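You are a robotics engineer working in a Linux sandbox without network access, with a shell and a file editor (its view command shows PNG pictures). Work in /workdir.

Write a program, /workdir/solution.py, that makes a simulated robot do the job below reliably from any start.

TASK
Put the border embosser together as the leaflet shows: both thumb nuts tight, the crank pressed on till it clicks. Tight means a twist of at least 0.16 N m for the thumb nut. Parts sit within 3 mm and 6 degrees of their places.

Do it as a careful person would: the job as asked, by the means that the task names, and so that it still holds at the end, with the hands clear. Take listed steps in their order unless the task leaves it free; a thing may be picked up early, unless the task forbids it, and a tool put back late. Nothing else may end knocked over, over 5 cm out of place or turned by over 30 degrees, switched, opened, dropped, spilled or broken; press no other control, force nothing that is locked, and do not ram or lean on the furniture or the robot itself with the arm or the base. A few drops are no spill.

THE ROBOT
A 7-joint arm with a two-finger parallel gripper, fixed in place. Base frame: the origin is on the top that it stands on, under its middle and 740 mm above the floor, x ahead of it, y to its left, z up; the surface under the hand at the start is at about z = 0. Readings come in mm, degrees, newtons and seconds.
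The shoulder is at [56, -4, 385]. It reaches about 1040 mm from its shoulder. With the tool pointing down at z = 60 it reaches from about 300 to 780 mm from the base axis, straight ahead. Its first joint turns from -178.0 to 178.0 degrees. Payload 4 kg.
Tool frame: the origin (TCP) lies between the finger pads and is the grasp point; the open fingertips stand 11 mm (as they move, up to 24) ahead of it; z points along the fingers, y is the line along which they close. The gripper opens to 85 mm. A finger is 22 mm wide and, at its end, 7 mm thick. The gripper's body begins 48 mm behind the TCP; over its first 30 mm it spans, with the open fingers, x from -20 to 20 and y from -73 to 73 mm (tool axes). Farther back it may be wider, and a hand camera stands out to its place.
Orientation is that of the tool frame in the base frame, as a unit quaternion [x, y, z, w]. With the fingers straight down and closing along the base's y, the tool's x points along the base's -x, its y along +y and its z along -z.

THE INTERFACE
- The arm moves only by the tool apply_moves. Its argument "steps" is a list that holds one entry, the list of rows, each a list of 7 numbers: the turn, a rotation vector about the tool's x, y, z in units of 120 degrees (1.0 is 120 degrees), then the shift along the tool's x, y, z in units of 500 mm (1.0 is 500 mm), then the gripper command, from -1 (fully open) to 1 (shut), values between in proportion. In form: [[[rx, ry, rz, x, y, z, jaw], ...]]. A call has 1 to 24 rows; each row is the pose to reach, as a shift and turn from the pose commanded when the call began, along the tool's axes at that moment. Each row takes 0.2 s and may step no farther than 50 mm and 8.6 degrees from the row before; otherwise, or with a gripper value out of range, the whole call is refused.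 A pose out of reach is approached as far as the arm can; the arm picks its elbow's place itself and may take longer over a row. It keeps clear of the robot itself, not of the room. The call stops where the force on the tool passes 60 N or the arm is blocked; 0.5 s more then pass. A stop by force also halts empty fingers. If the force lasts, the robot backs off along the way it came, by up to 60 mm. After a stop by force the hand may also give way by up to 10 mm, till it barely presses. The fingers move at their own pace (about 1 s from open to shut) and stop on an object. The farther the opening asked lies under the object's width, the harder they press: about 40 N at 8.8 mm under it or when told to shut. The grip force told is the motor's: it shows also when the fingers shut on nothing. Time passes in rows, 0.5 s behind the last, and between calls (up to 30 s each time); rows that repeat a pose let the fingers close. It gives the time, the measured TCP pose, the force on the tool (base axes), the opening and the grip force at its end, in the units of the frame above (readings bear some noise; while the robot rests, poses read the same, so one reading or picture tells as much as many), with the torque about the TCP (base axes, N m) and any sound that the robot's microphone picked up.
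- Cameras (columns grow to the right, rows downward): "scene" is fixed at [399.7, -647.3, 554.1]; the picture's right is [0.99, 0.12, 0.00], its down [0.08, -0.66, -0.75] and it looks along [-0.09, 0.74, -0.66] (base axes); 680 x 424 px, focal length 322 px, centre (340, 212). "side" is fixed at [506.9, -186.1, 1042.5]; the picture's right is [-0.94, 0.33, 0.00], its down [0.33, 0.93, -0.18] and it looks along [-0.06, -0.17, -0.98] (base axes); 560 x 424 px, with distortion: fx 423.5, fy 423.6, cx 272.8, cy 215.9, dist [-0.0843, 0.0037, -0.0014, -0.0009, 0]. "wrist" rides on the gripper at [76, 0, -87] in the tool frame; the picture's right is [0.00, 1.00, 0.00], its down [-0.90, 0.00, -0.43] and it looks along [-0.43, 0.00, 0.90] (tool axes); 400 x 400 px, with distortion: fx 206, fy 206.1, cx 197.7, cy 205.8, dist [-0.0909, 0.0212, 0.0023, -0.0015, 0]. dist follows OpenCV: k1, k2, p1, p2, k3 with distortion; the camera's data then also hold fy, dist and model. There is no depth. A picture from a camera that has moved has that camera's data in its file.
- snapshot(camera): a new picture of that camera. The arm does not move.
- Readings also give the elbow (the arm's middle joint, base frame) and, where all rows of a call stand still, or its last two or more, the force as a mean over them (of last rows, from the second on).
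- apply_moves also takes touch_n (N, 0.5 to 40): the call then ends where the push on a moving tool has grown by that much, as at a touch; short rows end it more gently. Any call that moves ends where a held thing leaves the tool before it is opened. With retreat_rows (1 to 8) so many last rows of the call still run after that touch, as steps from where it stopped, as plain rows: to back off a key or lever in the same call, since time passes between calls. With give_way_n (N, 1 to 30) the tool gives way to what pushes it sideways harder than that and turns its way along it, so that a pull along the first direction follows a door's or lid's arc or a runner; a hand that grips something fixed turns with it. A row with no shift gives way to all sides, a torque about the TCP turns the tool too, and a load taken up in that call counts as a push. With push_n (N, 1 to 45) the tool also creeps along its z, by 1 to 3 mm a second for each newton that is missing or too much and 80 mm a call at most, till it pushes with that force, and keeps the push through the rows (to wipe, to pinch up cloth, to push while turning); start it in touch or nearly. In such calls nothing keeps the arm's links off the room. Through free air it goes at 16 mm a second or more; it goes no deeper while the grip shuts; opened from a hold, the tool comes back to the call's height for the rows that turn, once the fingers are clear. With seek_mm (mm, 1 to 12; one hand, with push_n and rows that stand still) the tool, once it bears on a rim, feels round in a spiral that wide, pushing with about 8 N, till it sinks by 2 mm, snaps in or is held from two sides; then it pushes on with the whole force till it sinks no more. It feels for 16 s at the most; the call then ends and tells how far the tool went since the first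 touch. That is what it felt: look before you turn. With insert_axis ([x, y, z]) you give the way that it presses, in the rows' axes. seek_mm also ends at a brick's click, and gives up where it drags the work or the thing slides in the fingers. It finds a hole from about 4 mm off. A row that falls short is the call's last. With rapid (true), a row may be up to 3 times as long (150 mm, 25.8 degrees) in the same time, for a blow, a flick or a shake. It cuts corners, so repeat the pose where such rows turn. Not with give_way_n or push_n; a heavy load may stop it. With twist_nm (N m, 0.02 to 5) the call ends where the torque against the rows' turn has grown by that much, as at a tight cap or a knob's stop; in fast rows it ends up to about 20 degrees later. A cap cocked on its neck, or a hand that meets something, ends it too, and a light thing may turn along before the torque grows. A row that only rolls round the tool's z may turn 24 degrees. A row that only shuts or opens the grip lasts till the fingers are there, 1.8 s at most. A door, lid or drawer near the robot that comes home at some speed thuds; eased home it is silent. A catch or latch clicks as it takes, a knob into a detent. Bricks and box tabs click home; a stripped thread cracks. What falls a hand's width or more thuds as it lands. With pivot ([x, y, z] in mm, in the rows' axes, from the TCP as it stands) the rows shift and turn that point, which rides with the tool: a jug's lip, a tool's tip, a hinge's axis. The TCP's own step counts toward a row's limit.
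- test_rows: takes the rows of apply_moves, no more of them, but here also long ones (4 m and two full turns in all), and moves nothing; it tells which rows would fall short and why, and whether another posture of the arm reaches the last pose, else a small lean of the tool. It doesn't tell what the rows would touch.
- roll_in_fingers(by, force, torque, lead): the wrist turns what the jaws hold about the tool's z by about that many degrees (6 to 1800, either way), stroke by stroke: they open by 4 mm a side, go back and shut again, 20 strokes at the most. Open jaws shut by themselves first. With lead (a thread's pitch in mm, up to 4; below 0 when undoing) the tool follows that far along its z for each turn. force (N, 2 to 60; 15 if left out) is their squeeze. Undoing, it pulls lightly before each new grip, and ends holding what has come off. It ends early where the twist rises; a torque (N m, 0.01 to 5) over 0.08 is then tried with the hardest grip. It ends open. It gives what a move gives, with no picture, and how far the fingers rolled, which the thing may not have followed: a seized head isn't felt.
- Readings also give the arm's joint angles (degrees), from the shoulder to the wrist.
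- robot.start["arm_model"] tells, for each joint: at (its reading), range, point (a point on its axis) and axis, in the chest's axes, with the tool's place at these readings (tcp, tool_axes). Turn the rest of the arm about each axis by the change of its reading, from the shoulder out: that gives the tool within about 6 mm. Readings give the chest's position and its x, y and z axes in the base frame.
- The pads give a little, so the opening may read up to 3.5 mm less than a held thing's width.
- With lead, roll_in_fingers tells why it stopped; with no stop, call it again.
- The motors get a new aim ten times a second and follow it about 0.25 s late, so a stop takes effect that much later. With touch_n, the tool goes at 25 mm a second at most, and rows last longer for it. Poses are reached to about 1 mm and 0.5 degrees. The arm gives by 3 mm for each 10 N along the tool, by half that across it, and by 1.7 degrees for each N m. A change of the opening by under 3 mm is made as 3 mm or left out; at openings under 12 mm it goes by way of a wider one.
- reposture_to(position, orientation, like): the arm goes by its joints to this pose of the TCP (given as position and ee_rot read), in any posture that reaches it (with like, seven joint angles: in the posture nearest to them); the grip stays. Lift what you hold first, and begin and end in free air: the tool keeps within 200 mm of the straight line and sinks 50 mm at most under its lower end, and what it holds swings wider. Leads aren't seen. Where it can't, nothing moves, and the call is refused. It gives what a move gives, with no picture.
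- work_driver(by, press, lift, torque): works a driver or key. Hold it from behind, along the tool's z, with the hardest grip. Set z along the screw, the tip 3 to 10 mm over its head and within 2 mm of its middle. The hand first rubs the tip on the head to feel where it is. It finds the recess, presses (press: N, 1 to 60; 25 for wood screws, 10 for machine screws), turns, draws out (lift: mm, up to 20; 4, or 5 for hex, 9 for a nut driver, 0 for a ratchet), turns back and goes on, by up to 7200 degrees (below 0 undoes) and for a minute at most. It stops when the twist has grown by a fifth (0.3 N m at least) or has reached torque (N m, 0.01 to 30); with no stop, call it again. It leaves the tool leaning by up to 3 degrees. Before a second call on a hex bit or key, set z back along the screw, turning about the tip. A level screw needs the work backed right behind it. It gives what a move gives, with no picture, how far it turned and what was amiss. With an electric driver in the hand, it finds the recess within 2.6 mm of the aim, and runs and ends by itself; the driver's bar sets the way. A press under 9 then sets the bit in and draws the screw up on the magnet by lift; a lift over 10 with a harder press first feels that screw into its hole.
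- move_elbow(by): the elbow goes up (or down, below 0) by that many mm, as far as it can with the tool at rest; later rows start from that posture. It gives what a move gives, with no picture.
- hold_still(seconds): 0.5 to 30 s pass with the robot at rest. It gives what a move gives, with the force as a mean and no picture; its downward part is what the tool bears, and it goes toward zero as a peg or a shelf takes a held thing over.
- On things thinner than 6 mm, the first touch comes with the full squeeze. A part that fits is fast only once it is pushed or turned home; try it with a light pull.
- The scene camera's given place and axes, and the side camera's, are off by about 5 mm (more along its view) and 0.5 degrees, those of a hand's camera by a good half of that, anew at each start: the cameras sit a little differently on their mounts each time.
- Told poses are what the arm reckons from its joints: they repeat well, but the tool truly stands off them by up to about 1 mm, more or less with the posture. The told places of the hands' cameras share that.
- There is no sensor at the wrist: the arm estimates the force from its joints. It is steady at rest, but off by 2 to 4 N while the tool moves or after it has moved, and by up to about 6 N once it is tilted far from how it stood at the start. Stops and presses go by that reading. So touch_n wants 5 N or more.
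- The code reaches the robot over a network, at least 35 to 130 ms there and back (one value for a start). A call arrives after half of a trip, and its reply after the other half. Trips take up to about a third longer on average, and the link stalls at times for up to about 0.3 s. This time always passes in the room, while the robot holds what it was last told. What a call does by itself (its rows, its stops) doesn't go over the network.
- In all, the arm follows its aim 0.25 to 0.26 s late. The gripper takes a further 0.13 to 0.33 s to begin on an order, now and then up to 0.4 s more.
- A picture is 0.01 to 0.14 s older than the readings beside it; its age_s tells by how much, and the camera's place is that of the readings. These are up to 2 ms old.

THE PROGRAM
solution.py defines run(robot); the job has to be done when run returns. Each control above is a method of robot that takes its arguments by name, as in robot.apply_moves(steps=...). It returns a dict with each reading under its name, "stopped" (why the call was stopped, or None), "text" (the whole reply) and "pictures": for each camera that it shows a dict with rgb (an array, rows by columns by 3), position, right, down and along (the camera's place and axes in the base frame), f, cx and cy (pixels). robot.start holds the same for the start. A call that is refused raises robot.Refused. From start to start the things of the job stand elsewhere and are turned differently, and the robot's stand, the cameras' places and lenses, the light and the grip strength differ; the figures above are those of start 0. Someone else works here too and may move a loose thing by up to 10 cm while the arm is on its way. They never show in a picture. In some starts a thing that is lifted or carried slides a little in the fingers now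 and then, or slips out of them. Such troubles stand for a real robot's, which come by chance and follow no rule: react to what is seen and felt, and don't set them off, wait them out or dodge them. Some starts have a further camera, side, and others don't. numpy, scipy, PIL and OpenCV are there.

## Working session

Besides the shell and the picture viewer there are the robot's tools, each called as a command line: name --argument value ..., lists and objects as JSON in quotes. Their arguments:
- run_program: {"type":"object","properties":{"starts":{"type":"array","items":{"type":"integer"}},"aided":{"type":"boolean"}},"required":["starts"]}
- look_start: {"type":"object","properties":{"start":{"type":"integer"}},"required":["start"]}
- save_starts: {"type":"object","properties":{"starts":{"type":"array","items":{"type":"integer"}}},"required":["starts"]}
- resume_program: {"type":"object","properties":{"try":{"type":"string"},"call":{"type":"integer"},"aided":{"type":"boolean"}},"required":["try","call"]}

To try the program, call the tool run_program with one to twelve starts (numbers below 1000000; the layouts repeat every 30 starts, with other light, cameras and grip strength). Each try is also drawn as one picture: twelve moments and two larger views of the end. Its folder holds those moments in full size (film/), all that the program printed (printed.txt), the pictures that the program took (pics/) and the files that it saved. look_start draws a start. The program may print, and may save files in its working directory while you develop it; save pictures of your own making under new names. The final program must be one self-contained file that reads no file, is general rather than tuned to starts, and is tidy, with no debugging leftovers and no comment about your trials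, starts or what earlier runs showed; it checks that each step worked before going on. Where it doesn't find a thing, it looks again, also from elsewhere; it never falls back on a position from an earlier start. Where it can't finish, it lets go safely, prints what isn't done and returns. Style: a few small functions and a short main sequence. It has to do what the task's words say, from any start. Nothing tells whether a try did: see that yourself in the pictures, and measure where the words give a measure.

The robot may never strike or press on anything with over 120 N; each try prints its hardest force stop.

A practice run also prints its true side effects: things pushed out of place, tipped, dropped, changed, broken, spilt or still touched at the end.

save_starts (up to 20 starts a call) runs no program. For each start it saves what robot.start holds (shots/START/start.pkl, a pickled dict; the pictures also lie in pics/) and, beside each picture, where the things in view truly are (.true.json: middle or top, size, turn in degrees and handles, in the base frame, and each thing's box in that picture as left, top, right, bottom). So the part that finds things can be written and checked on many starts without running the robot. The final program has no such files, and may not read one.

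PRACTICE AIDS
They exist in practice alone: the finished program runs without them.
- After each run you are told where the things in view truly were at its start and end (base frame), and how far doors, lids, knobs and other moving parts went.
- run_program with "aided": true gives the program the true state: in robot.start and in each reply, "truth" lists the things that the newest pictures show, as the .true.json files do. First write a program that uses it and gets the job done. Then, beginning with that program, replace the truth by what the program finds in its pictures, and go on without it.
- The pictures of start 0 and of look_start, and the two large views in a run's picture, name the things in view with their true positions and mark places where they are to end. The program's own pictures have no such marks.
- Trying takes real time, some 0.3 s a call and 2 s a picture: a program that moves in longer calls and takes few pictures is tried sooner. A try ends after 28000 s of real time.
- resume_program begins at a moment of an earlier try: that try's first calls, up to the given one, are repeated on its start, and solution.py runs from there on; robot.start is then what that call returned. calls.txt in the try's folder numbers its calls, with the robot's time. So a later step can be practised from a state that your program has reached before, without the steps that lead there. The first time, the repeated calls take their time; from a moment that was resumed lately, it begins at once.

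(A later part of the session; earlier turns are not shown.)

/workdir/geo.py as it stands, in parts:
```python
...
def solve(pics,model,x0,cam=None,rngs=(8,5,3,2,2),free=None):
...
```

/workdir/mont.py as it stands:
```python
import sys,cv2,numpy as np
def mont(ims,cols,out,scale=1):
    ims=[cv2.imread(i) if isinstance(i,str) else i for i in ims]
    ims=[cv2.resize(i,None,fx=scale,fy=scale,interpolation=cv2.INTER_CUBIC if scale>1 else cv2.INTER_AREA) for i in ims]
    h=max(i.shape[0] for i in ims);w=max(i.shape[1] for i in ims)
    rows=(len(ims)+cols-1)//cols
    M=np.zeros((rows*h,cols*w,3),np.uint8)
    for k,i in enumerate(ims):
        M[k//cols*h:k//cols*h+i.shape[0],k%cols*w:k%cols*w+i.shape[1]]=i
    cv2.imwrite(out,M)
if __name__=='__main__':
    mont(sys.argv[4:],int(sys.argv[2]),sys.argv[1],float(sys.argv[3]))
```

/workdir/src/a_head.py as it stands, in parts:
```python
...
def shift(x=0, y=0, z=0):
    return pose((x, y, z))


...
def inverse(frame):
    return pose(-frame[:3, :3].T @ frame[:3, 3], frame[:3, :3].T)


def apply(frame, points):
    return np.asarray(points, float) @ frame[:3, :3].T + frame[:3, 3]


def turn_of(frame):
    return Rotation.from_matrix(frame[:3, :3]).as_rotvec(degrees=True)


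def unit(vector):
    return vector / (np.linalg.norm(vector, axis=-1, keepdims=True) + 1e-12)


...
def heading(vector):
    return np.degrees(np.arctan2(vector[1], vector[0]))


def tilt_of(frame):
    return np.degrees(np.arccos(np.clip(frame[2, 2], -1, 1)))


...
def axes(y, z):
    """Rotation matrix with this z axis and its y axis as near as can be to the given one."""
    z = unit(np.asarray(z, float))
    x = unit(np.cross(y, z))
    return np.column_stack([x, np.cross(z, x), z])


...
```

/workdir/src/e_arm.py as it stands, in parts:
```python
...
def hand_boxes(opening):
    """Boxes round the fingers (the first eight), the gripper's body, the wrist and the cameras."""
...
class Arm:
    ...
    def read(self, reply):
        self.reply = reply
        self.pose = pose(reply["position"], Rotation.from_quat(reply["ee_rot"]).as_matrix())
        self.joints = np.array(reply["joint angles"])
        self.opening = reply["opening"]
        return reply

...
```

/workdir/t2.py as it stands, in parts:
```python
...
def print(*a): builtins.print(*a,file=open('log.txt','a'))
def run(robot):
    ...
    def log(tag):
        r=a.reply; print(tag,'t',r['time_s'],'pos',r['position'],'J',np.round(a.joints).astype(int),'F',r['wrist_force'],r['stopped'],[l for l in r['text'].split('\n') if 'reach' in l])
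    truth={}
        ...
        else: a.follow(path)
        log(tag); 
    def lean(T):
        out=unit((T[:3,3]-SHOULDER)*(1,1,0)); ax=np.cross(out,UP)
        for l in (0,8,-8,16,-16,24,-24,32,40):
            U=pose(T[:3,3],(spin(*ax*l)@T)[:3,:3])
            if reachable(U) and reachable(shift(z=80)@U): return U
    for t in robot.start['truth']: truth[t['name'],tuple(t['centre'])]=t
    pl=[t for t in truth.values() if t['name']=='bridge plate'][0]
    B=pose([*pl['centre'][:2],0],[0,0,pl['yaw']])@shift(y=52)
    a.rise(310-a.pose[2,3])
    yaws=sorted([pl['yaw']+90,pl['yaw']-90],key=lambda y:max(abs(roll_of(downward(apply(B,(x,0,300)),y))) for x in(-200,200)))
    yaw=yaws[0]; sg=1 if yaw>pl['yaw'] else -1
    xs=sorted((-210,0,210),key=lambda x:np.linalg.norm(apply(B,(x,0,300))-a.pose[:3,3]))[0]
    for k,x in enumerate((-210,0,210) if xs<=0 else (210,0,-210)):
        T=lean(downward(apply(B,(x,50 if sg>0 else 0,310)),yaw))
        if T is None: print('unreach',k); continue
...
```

View /workdir/v/a.png

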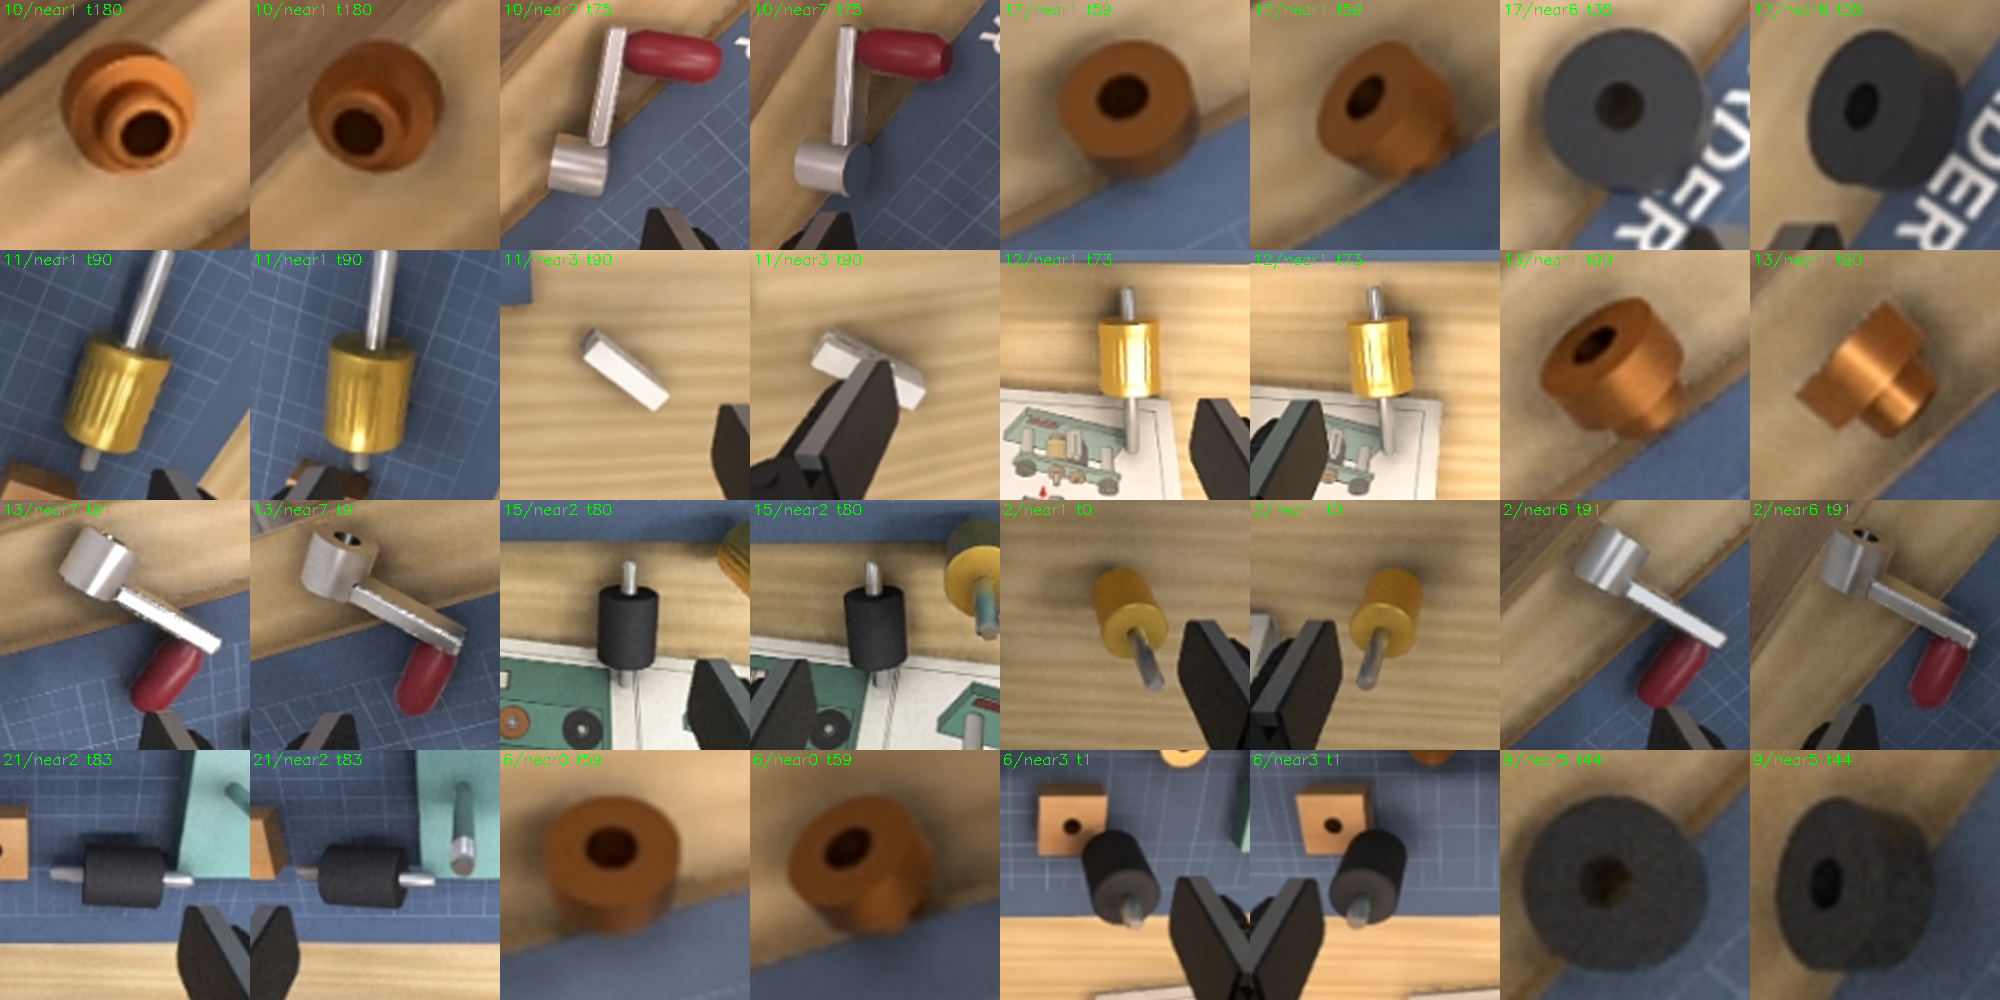

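```bash
cd /workdir; cat > src/b_shape.py <<'E'
# ---------------------------------------------------------------- shapes

def steps(low, high, gap, least=2):
    """Middles of equal pieces, each about gap long."""
    count = int(max(least, round((high - low) / gap)))
    return low + (np.arange(count) + 0.5) * (high - low) / count


def ring(x, radius, z, gap):
    """Points and tangents of a level circle."""
    angle = steps(0, 2 * np.pi, gap / radius, 10)
    cos, sin, length = np.cos(angle), np.sin(angle), 2 * np.pi * radius / len(angle)
    return np.c_[x + radius * cos, radius * sin, z + 0 * cos, -sin * length, cos * length, 0 * cos]


def segment(a, b, gap):
    span = np.subtract(b, a, dtype=float)
    share = steps(0, 1, gap / np.linalg.norm(span), 1)[:, None]
    return np.c_[a + share * span, np.tile(span / len(share), (len(share), 1))]


class Box:
    def __init__(self, x, y, width, depth, bottom, top, paint=None):
        self.low = np.array([x - width / 2, y - depth / 2, bottom], float)
        self.high = np.array([x + width / 2, y + depth / 2, top], float)
        self.paint, self.profile = paint, []

    def edges(self, gap):
        corners = sorted(set(itertools.product(*zip(self.low, self.high))))
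        return np.vstack([segment(a, b, gap) for a, b in itertools.combinations(corners, 2)
                          if sum(u != v for u, v in zip(a, b)) == 1])

    def patches(self, gap):
        """Points on the surface, with outward normals as long as their patch is large."""
        out = []
        for axis, (side, end) in itertools.product(range(3), ((-1, self.low), (1, self.high))):
            ranges = [[end[k]] if k == axis else steps(self.low[k], self.high[k], gap, 1) for k in range(3)]
            points = np.array(list(itertools.product(*ranges)))
            area = np.delete(self.high - self.low, axis).prod() / len(points)
            out.append(np.c_[points, np.tile(np.eye(3)[axis] * side * area, (len(points), 1))])
        return np.vstack(out)

    def hides(self, points, rays, skin):
        a, b = (self.low + skin - points) / rays, (self.high - skin - points) / rays
        return np.maximum(np.minimum(a, b).max(1), 0) < np.maximum(a, b).min(1)


class Round:
    """A turned piece on an upright axis at x, given by the (radius, height) corners of its flank."""

    def __init__(self, profile, paint=None, x=0.0):
        self.profile, self.paint, self.x = profile, paint, x

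    def edges(self, gap):
        return np.vstack([ring(self.x, *corner, gap) for corner in (self.profile[0], self.profile[-1])])

    def patches(self, gap):
        corners = [(0, self.profile[0][1]), *self.profile, (0, self.profile[-1][1])]
        out = []
        for a, b in zip(corners, corners[1:]):
            for r, z, dr, dz in segment(a, b, gap):
                circle = ring(self.x, r, z, gap)
                length = np.linalg.norm(circle[:, 3:], axis=1)
                out.append(np.c_[circle[:, :3], circle[:, 4] * dz, -circle[:, 3] * dz, -dr * length])
        return np.vstack(out)

    def hides(self, points, rays, skin):
        off, flat = points[:, :2] - (self.x, 0), (rays[:, :2] ** 2).sum(1)
        mid = -(off * rays[:, :2]).sum(1) / flat
        hidden = False
        for (r0, bottom), (r1, top) in zip(self.profile, self.profile[1:]):
            half = np.sqrt(np.maximum(mid ** 2 - ((off ** 2).sum(1) - (min(r0, r1) - skin) ** 2) / flat, 0))
            a, b = (bottom + skin - points[:, 2]) / rays[:, 2], (top - skin - points[:, 2]) / rays[:, 2]
            enter = np.maximum(np.maximum(mid - half, np.minimum(a, b)), 0)
            hidden = hidden | (enter < np.minimum(mid + half, np.maximum(a, b)))
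        return hidden


def cylinder(radius, bottom, top, paint=None, x=0.0):
    return Round([(radius, bottom), (radius, top)], paint, x)


class Shape:
    """A solid of boxes and turned pieces, with round holes (x, radius, height) and flat marks on it."""

    def __init__(self, pieces, holes=(), marks=(), gap=2.5):
        self.pieces = pieces
        self.edges = np.vstack([each.edges(gap) for each in (*pieces, *marks)] + [ring(*h, gap) for h in holes])
        self.flanks = np.vstack([np.zeros((0, 6))] + [segment((each.x, *a), (each.x, *b), gap) for each in pieces
                                                      for a, b in zip(each.profile, each.profile[1:])])
        patches = [each.patches(1.8 * gap) for each in pieces]
        self.points = np.vstack([each.edges(gap)[:, :3] for each in pieces] + [each[:, :3] for each in patches])
        self.middle = (self.points.min(0) + self.points.max(0)) / 2
        self.radius = np.linalg.norm(self.points - self.middle, axis=1).max()
        self.patches = np.vstack([np.c_[each, np.full(len(each), PAINTS.index(piece.paint) if piece.paint else -1)]
                                  for piece, each in zip(pieces, patches)])
        for x, radius, z in holes:
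            off = self.patches[:, :3] - (x, 0, z)
            self.patches[(np.hypot(off[:, 0], off[:, 1]) < radius) & (abs(off[:, 2]) < 0.1), 6] = -1
        self.patches = self.patches[self.patches[:, 6] >= 0]

    def hides(self, points, eye):
        """Whether the solid stands between each point and the eye (all in its own axes)."""
        rays = eye - points + 1e-9
        return np.any([piece.hides(points, rays, 0.1) for piece in self.pieces], axis=0)

    def outline(self, eye):
        """Points and tangents of the edges and contours that show from the eye."""
        x, r, z, _, dr, dz = self.flanks.T
        cos = (r - dr / dz * (z - eye[2])) / (np.hypot(eye[0] - x, eye[1]) + 1e-6)
        lines = [self.edges]
        for side in (1, -1):
            angle = np.arctan2(eye[1], eye[0] - x) + side * np.arccos(np.clip(cos, -1, 1))
            c, s = np.cos(angle), np.sin(angle)
            lines.append(np.c_[x + r * c, r * s, z, dr * c, dr * s, dz][abs(cos) < 1])
        lines = np.vstack(lines)
        return lines[~self.hides(lines[:, :3], eye)]

    def faces(self, eye, up):
        """Points, seen areas and paints of the patches that show; steel is pale only where it faces up."""
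        points, normals, paints = self.patches[:, :3], self.patches[:, 3:6], self.patches[:, 6].astype(int)
        area = (normals * unit(eye - points)).sum(1)
        keep = (area > 0) & ((paints != PAINTS.index("steel")) | (unit(normals) @ up > 0.8))
        keep[keep] = ~self.hides(points[keep], eye)
        return points[keep], area[keep], paints[keep]


E
cat > src/c_parts.py <<'E'
# ---------------------------------------------------------------- the kit

PAINTS = ["mat", "wood", "teal", "red", "bronze", "brass", "dark", "pale", "steel"]

BUSH_SHAPE = Shape([cylinder(7, 0, 7, "bronze"), cylinder(11, 7, 17, "bronze")], [(0, 4.3, 0), (0, 4.3, 17)], gap=2)
NUT_SHAPE = Shape([cylinder(14, 0, 14, "dark")], [(0, 4.2, 0), (0, 4.2, 14)], gap=2)
BRASS_SHAPE = Shape([cylinder(3.8, 0, 16, "steel"), cylinder(15, 16, 51, "brass"), cylinder(3.8, 51, 86, "steel")])
RUBBER_SHAPE = Shape([cylinder(3.8, 0, 16, "steel"), cylinder(15, 16, 51, "dark"), cylinder(3.8, 51, 68, "steel")])
GUIDE_SHAPE = Shape([Box(0, 0, 20, 12, 0, 52, "pale")])
SLEEVE_SHAPE = Shape([cylinder(9, 0, 46.4, "steel")], [(0, 4.5, 0), (0, 4.5, 46.4)], gap=2)
PLATE_SHAPE = Shape([Box(0, 0, 152, 30, 0, 8, "teal")],
                    [(x * s, r, z) for x, r in ((15.3, 7.3), (62, 4.5)) for s in (1, -1) for z in (0, 8)], gap=3)
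CRANK_SHAPE = Shape([cylinder(10, 0, 17, "steel"), Box(28.5, 0, 39, 12, 11, 17, "steel"),
                     Round([(5, 17), (7, 22), (7, 40), (4.5, 46)], "red", x=41)], [(0, 4.2, 0)])
BASE_SHAPE = Shape([Box(0, 0, 164, 92, 0, 16, "teal"), Box(50, -32, 48, 16, 15.7, 16.05, "red"),
                    cylinder(4, 16, 84, x=62), cylinder(4, 16, 84, x=-62)], [(15.3, 7.6, 16), (-15.3, 7.6, 16)],
                   [Box(0, y, 21.4, 13.4, 16, 16) for y in (29, -29)], gap=4)
BOARD_SHAPE = Shape([Box(0, -50, 700, 300, -8, 0, "mat")], gap=15)
BLOCKS_SHAPE = Shape([Box(x, 35, 30, 30, 0, 17) for x in (150, -150)] + [Box(21, -163, 8, 18, 0, 11)]
                     + [Box(x, -102, 8, 38, 0, 10) for x in (38, -38)], [(150, 4.5, 17), (-150, 4.5, 17)])

E
cat > src/d_view.py <<'E'
# ---------------------------------------------------------------- pictures

class Camera:
    """What is learnt about a camera: its pose from the TCP and the gains that even out its colours."""

    def __init__(self, picture, origin):
        frame = self.frame(picture, origin)
        self.mount = shift(*apply(inverse(frame), picture["position"]))
        self.gains = np.ones(3)

    @staticmethod
    def frame(picture, origin):
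        return pose(origin, np.column_stack([picture[key] for key in ("right", "down", "along")]))


class View:
    """One picture, with maps of how well each pixel fits an edge or a paint."""

    def __init__(self, picture, camera, tool=None, opening=None):
        self.picture, self.camera = picture, camera
        self.frame = camera.frame(picture, picture["position"] if tool is None else tool[:3, 3])
        self.image = cv2.GaussianBlur(picture["rgb"].astype(np.float32), (0, 0), 0.7)
        self.clear = np.zeros(self.image.shape[:2], np.uint8)
        self.clear[2:-2, 2:-2] = 1
        self.cached = None
        if tool is not None:
            for low, high in hand_boxes(opening)[[0, 1, 2, 4, 5, 6]]:
                self.cover(apply(tool, list(itertools.product(*zip(low, high)))))
            self.clear[int(0.82 * len(self.clear)):] = 0
            for side in (1, -1):
                self.cover(apply(tool, list(itertools.product((-20, 20), (side * opening * 0.4, side * 110), (-35, -50)))))

    @property
    def pose(self):
        return self.frame @ self.camera.mount

    def project(self, points, mount=None):
        local = apply(inverse(self.frame @ (self.camera.mount if mount is None else mount)), points)
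        x, y = np.moveaxis(np.clip(local[..., :2] / np.maximum(local[..., 2:], 1), -1.6, 1.6), -1, 0)
        k1, k2, p1, p2, k3 = self.picture.get("dist", np.zeros(5))
        r = x * x + y * y
        radial = 1 + r * (k1 + r * (k2 + r * k3))
        u = x * radial + 2 * p1 * x * y + p2 * (r + 2 * x * x)
        v = y * radial + 2 * p2 * x * y + p1 * (r + 2 * y * y)
        f = self.picture["f"]
        return np.stack([f * u + self.picture["cx"], self.picture.get("fy", f) * v + self.picture["cy"]], -1)

    def cover(self, points, mask=None):
        """Takes what lies within the hull of these points out of account."""
        hull = cv2.convexHull(np.round(self.project(points)).astype(np.int32))
        cv2.fillConvexPoly(self.clear if mask is None else mask, hull, 0)

    def at(self, image, pixels):
        rows, columns = image.shape[:2]
        return image[np.clip(np.rint(pixels[..., 1]), 0, rows - 1).astype(int),
                     np.clip(np.rint(pixels[..., 0]), 0, columns - 1).astype(int)]

    def lines(self, shape, place):
        """Model points of the visible outline, their pixels, normals in the picture and lengths in mm."""
        lines = shape.outline(apply(inverse(place), self.pose[:3, 3]))
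        pixels = self.project(apply(place, lines[:, :3]))
        along = self.project(apply(place, lines[:, :3] + 0.1 * lines[:, 3:])) - pixels
        scale = np.linalg.norm(apply(place, shape.middle) - self.pose[:3, 3]) / self.picture["f"]
        return lines[:, :3], pixels, unit(along[:, ::-1] * (-1, 1)), 10 * scale * np.linalg.norm(along, axis=1)

    def match(self, shape, place, span):
        """For each outline point, the picture's edge within span pixels of it, and a weight."""
        points, pixels, normals, _ = self.lines(shape, place)
        offsets = np.arange(-span - 1.5, span + 1.6, 0.25)
        grid = (pixels[:, None] + offsets[:, None] * normals[:, None]).astype(np.float32)
        colours = np.sqrt(np.maximum(cv2.remap(self.image, grid[..., 0], grid[..., 1], cv2.INTER_CUBIC), 0) + 10)
        slope = np.linalg.norm(colours[:, 8:] - colours[:, :-8], axis=2)
        left, mid, right, offsets = slope[:, :-4], slope[:, 2:-2], slope[:, 4:], offsets[6:-6]
        peaks = (mid >= slope[:, 1:-3]) & (mid >= slope[:, 3:-1])
        worth = peaks * mid / (mid + 1.5) * np.exp(-0.5 * (offsets / span) ** 2)
        best = np.arange(len(points)), worth.argmax(1)
        fine = np.clip((left - right)[best] / ((left - 2 * mid + right)[best] - 1e-6) / 4, -0.25, 0.25)
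        weight = peaks[best] * np.clip(mid[best] - 0.3, 0, 1) * self.at(self.clear, pixels)
        return points, pixels + (offsets[best[1]] + fine)[:, None] * normals, normals, weight


def refine(shape, views, place, spans=(3, 2, 1.5), stiffness=(0.02,) * 6, prior=None):
    """Moves a pose till the shape's outline lies on the pictures' edges.

    The stiffness ties each shift (base axes) and turn to the prior pose.
    """
    prior = place if prior is None else prior
    for span in spans:
        matches = [view.match(shape, place, span) for view in views]

        def misfit(change):
            moved = nudged(shape, place, change)
            off = np.r_[apply(moved, shape.middle) - apply(prior, shape.middle), turn_of(moved @ inverse(prior))]
            return np.concatenate([((view.project(apply(moved, points)) - found) * normals).sum(1)
                                   for view, (points, found, normals, _) in zip(views, matches)] + [off * stiffness])
        place = nudged(shape, place, robust_step(misfit, 6, np.concatenate([m[3] for m in matches]), span / 4))
    return place


def nudged(shape, place, change):
    """The pose shifted, and turned about the shape's middle, in base axes."""
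    middle = apply(place, shape.middle)
    return pose(middle + change[:3], change[3:]) @ shift(*-middle) @ place


def robust_step(misfit, count, weights, scale):
    """Gauss-Newton step that discounts outliers; misfits beyond the weights count in full."""
    start = misfit(np.zeros(count))
    slopes = np.column_stack([(misfit(row) - start) / 0.01 for row in np.eye(count) * 0.01])
    change, trust = np.zeros(count), np.ones(len(start))
    for _ in range(5):
        trust[:len(weights)] = weights / (1 + ((start + slopes @ change)[:len(weights)] / scale) ** 2)
        change = -np.linalg.solve(slopes.T @ (slopes * trust[:, None]) + 1e-3 * np.eye(count), slopes.T @ (start * trust))
    return change


def calibrate(camera, views, base):
    """Finds the camera's mount together with the base's pose; the base stands level at its known height."""
    told = camera.mount
    for span in (8, 6, 4, 3, 2, 1.5):
        matches = [view.match(BASE_SHAPE, base, span) for view in views]

        def changed(change):
            return base @ pose((*change[:2], 0), (0, 0, change[2])), camera.mount @ pose(change[3:6], change[6:])

        def misfit(change):
            place, mount = changed(change)
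            off = inverse(told) @ mount
            return np.concatenate([((view.project(apply(place, points), mount) - found) * normals).sum(1)
                                   for view, (points, found, normals, _) in zip(views, matches)]
                                  + [0.1 * off[:3, 3], turn_of(off)])
        base, camera.mount = changed(robust_step(misfit, 9, np.concatenate([m[3] for m in matches]), span / 4))
    return base


E
cat > dev.py <<'E'
import pickle,glob,os,time,sys
from mont import mont
for _f in sorted(glob.glob('/workdir/src/[a-w]_*.py')): exec(compile(open(_f).read(),_f,'exec'))
np.set_printoptions(precision=2,suppress=True,linewidth=200)
def load(f): return pickle.load(open(f,'rb'))
def mkview(f,cam):
    d=load(f); return View(d['pic'],cam,d['pose'],d['opening'])
def setup(run):
    T=load(run+'/all.tru'); pl=[t for t in T if t['name']=='bridge plate'][0]
    base=pose([*pl['centre'][:2],8],[0,0,pl['yaw']])@shift(y=102)
    d=load(run+'/cal1.pkl'); cam=Camera(d['pic'],d['pose'][:3,3])
    base=calibrate(cam,[mkview(f'{run}/cal{k}.pkl',cam) for k in range(3)],base)
    return T,cam,base
def crop(view,shape,place,size=250,half=None,text='',extra=()):
    _,q,_,_=view.lines(shape,place); c=(q.min(0)+q.max(0))/2; h=half or max(np.ptp(q,axis=0).max()*.7,12); sc=size/2/h
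    im=cv2.warpAffine(view.picture['rgb'][...,::-1],np.array([[sc,0,-sc*(c[0]-h)],[0,sc,-sc*(c[1]-h)]]),(size,size),flags=cv2.INTER_CUBIC)
    for u,ok in zip((q-c+h)*sc,view.at(view.clear,q)): cv2.circle(im,tuple(np.round(u).astype(int)),1,(0,255,0) if ok else (0,0,255),-1)
    for i,l in enumerate(text.split('\n')): cv2.putText(im,l,(2,12+13*i),0,.42,(0,255,255))
    return im
RUNS=sorted(glob.glob('/workdir/runs/00[89]_*'))
E
cat > d1.py <<'E'
from dev import *
SH={'bush':BUSH_SHAPE,'nut':NUT_SHAPE,'brass':BRASS_SHAPE,'rubber':RUBBER_SHAPE,'guide':GUIDE_SHAPE,'sleeve':SLEEVE_SHAPE}
O=[]
for run in RUNS:
    T,cam,base=setup(run); print(run[-8:],base[:3,3],round(heading(base[:3,0]),2),cam.mount[:3,3],turn_of(cam.mount))
    for f in sorted(glob.glob(run+'/near*.tru')):
        t=load(f); k=[s for s in SH if s in t['name']]
        if not k or t['tilt']: continue
        sh=SH[k[0]]; V=[mkview(f[:-4]+f'_{j}.pkl',cam) for j in (0,1)]
        P0=pose(t['centre'],[0,0,t['yaw']])@shift(*-sh.middle); P=refine(sh,V,P0)
        print('   ',k[0],apply(P,sh.middle)-t['centre'],round(tilt_of(P),1),end=';')
        if run==RUNS[0] or run==RUNS[3]: O+=[crop(v,sh,P) for v in V]
    print()
    if run in RUNS[:2]:
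        for n in ('cal0','lo0','lo1','lo3'): O.append(crop(mkview(f'{run}/{n}.pkl',cam),BLOCKS_SHAPE,base,half=None))
mont(O,8,'v/a.png')
E
sed -i 's/^PAINTS = .*$//' src/c_parts.py; sed -i 's/^UP = .*/&\nPAINTS = ["mat", "wood", "teal", "red", "bronze", "brass", "dark", "pale", "steel"]/' src/a_head.py; time python3 d1.py
```

```text
_start10 [425.6  229.36   8.  ] -179.88 [   0.69  -29.96 -108.94] [ 0.01  0.09 -0.37]
    bush [ 0.65 -0.35  0.9 ] 3.5;    brass [ 0.57 -0.09  1.  ] 0.6;    rubber [ 0.79 -0.99  1.16] 0.7;    guide [ 0.91 -1.05  1.13] 0.5;    sleeve [ 1.02 -0.52  0.8 ] 1.1;    nut [ 1.19 -1.23  1.93] 4.0;
_start17 [425.41 279.91   8.  ] -179.58 [  -1.69  -30.09 -114.54] [ 0.27  0.02 -0.34]
    bush [-0.17 -0.63  0.81] 3.3;    brass [ 0.59 -0.34  1.08] 0.6;    rubber [ 0.96 -0.68  0.44] 0.5;    guide [ 1.   -0.47  1.21] 0.4;    sleeve [ 0.58 -0.16  0.95] 0.5;    nut [-0.15  0.17  1.06] 3.2;
_start11 [425.27 280.14   8.  ] -179.66 [   1.57  -27.92 -110.39] [ 0.26 -0.24 -0.28]
    bush [ 0.22 -0.23  1.05] 2.7;    rubber [ 0.66 -0.13  0.18] 0.9;    sleeve [0.21 0.   0.41] 0.5;    guide [0.28 0.29 0.65] 0.6;    nut [-0.07 -0.22  0.71] 1.6;
_start12 [424.64 280.     8.  ] 179.79 [  -1.06  -30.08 -112.76] [ 0.23 -0.26  0.34]
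    bush [-0.22  0.12  1.82] 3.3;    rubber [-0.3  -0.25  1.27] 0.8;    guide [-0.38  0.53  1.43] 0.5;    sleeve [ 0.09 -0.11  0.97] 0.8;    nut [-0.08  0.11  1.31] 1.2;
_start13 [424.47 229.75   8.  ] 179.51 [   2.44  -31.25 -111.92] [ 0.34 -0.43  0.54]
    bush [-0.42 -0.79  1.27] 3.8;    brass [-0.81  0.16  1.51] 0.8;    rubber [-0.56 -0.1   1.55] 0.7;    guide [-0.83  0.26  0.73] 0.4;    sleeve [-0.31 -0.48  0.71] 0.8;    nut [-0.66 -0.33  1.44] 5.1;
_start15 [424.85 230.     8.  ] 179.44 [   0.17  -31.6  -109.97] [-0.1  -0.15  0.61]
    bush [-0.15 -0.26  1.33] 2.4;    brass [-0.26 -0.26  0.59] 1.0;    guide [ 0.34 -0.28  2.2 ] 0.5;    sleeve [ 0.13 -0.4   0.39] 1.2;    nut [ 0.47 -0.02  1.79] 1.9;
9_start2 [425.24 229.52   8.  ] 179.4 [  -2.02  -28.7  -115.21] [ 0.39 -0.56  0.57]
    bush [ 0.43 -0.49  1.47] 1.9;    brass [-0.28 -0.66  0.38] 0.7;    rubber [-0.31 -0.59  0.38] 0.6;    guide [ 0.5  -0.58  2.38] 0.4;    sleeve [ 0.62 -0.79  0.99] 0.6;    nut [-0.1   0.07  1.36] 2.2;
_start21 [424.97 230.3    8.  ] -179.86 [   3.48  -30.55 -105.38] [ 0.28 -0.11 -0.11]
    bush [-0.59  0.25  1.44] 3.6;    brass [0.28 0.31 0.64] 1.1;    guide [0.25 0.12 0.46] 0.3;    sleeve [0.04 0.53 0.89] 0.5;    nut [-0.03  1.24  1.06] 1.5;
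9_start6 [462.91   3.69   8.  ] 135.68 [  -1.36  -28.89 -113.65] [ 0.55  0.65 -0.74]
    bush [-1.73  0.42  2.57] 7.1;    brass [-0.39 -0.43  0.06] 0.7;    guide [ 0.64 -0.55  0.36] 0.6;    sleeve [-0.11  0.48  0.23] 1.5;    nut [-1.72  0.11  1.66] 4.9;
9_start9 [ 229.46 -426.3     8.  ] 90.55 [   2.69  -33.34 -110.2 ] [ 0.19  0.16 -0.48]
    bush [-0.65 -0.38  1.8 ] 1.1;    brass [-1.24 -0.86  0.43] 1.5;    rubber [-0.65 -1.07  0.18] 1.0;    guide [-1.   -0.57  0.6 ] 0.4;    sleeve [-0.6  -0.54  1.14] 0.5;    nut [-0.08 -0.11  0.89] 4.4;
real	0m1.803s
user	0m1.671s
sys	0m0.171s
```

View /workdir/v/a.png

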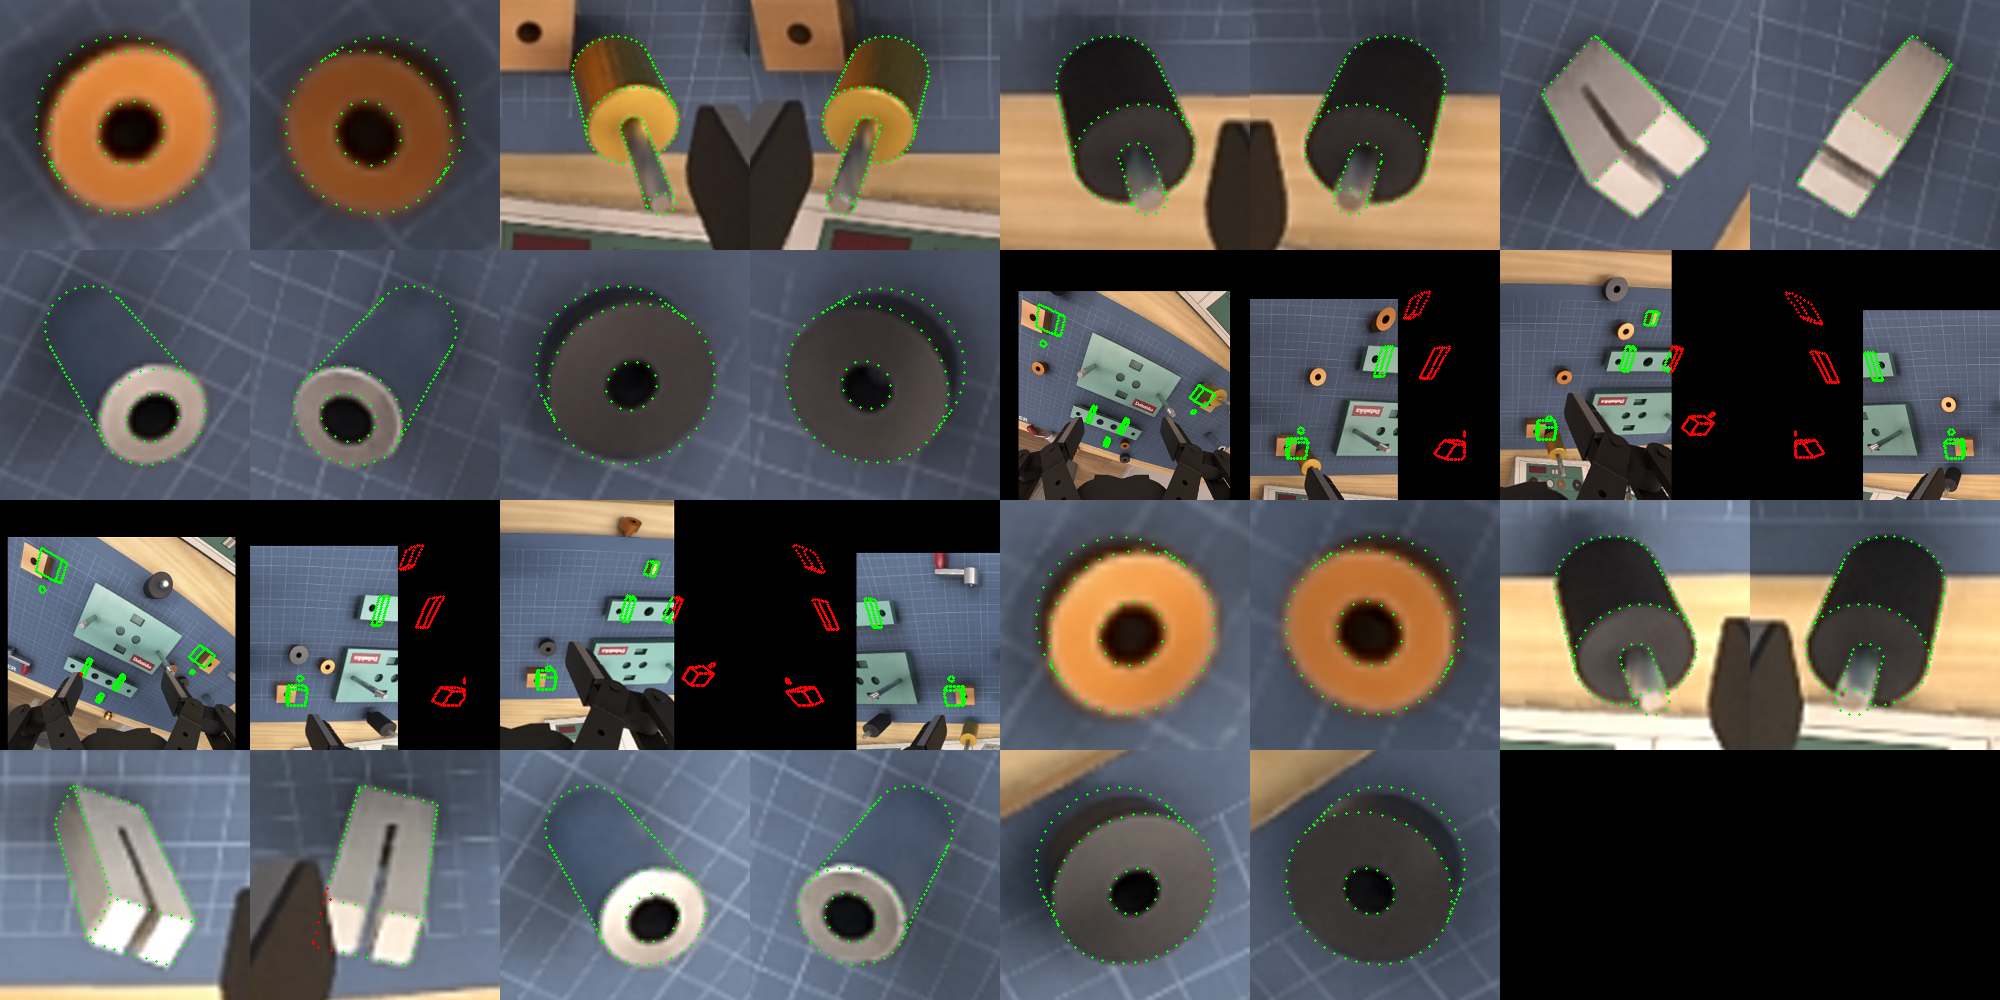

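```bash
cd /workdir && ls -la . src && wc -l src/*
```

```text
.:
total 128
drwxr-xr-x  8 agent agent  4096 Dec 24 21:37 .
drwxr-xr-x 22 root  root   4096 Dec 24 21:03 ..
-rwxr-xr-x  1 agent agent    35 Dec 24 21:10 build.sh
-rw-r--r--  1 agent agent   803 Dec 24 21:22 cal.pkl
-rw-r--r--  1 agent agent   390 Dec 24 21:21 cams.py
-rw-r--r--  1 agent agent   908 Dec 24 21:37 d1.py
-rw-r--r--  1 agent agent  1283 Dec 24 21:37 dev.py
-rw-r--r--  1 agent agent  1016 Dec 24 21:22 g1.py
-rw-r--r--  1 agent agent   890 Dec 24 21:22 g2.py
-rw-r--r--  1 agent agent  3228 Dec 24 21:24 g3.py
-rw-r--r--  1 agent agent  3235 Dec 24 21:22 geo.py
-rw-r--r--  1 agent agent  1414 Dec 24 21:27 h1.py
-rw-r--r--  1 agent agent  1045 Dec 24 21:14 leaf.py
-rw-r--r--  1 agent agent  4667 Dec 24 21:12 lib0.py
-rw-r--r--  1 agent agent   610 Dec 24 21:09 mont.py
drwxr-xr-x  2 agent agent  4096 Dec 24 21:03 pics
-rw-r--r--  1 agent agent   179 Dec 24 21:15 pv.py
drwxr-xr-x 18 agent agent  4096 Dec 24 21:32 runs
drwxr-xr-x 32 agent agent  4096 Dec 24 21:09 shots
-rw-r--r--  1 agent agent 15481 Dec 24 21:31 solution.py
drwxr-xr-x  2 agent agent  4096 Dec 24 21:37 src
drwxr-xr-x  3 agent agent  4096 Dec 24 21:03 start0
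-rw-r--r--  1 agent agent  1604 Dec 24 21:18 t1.py
-rw-r--r--  1 agent agent  4159 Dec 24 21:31 t2.py
-rw-r--r--  1 agent agent   758 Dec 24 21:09 tab.py
drwxr-xr-x  2 agent agent  4096 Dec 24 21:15 v

src:
total 40
drwxr-xr-x 2 agent agent 4096 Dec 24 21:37 .
drwxr-xr-x 8 agent agent 4096 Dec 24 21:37 ..
-rw-r--r-- 1 agent agent 2150 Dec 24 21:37 a_head.py
-rw-r--r-- 1 agent agent 6449 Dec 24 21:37 b_shape.py
-rw-r--r-- 1 agent agent 1582 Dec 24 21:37 c_parts.py
-rw-r--r-- 1 agent agent 7081 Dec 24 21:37 d_view.py
-rw-r--r-- 1 agent agent 5350 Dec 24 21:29 e_arm.py
   84 src/a_head.py
  127 src/b_shape.py
   21 src/c_parts.py
  135 src/d_view.py
  120 src/e_arm.py
  487 total
```

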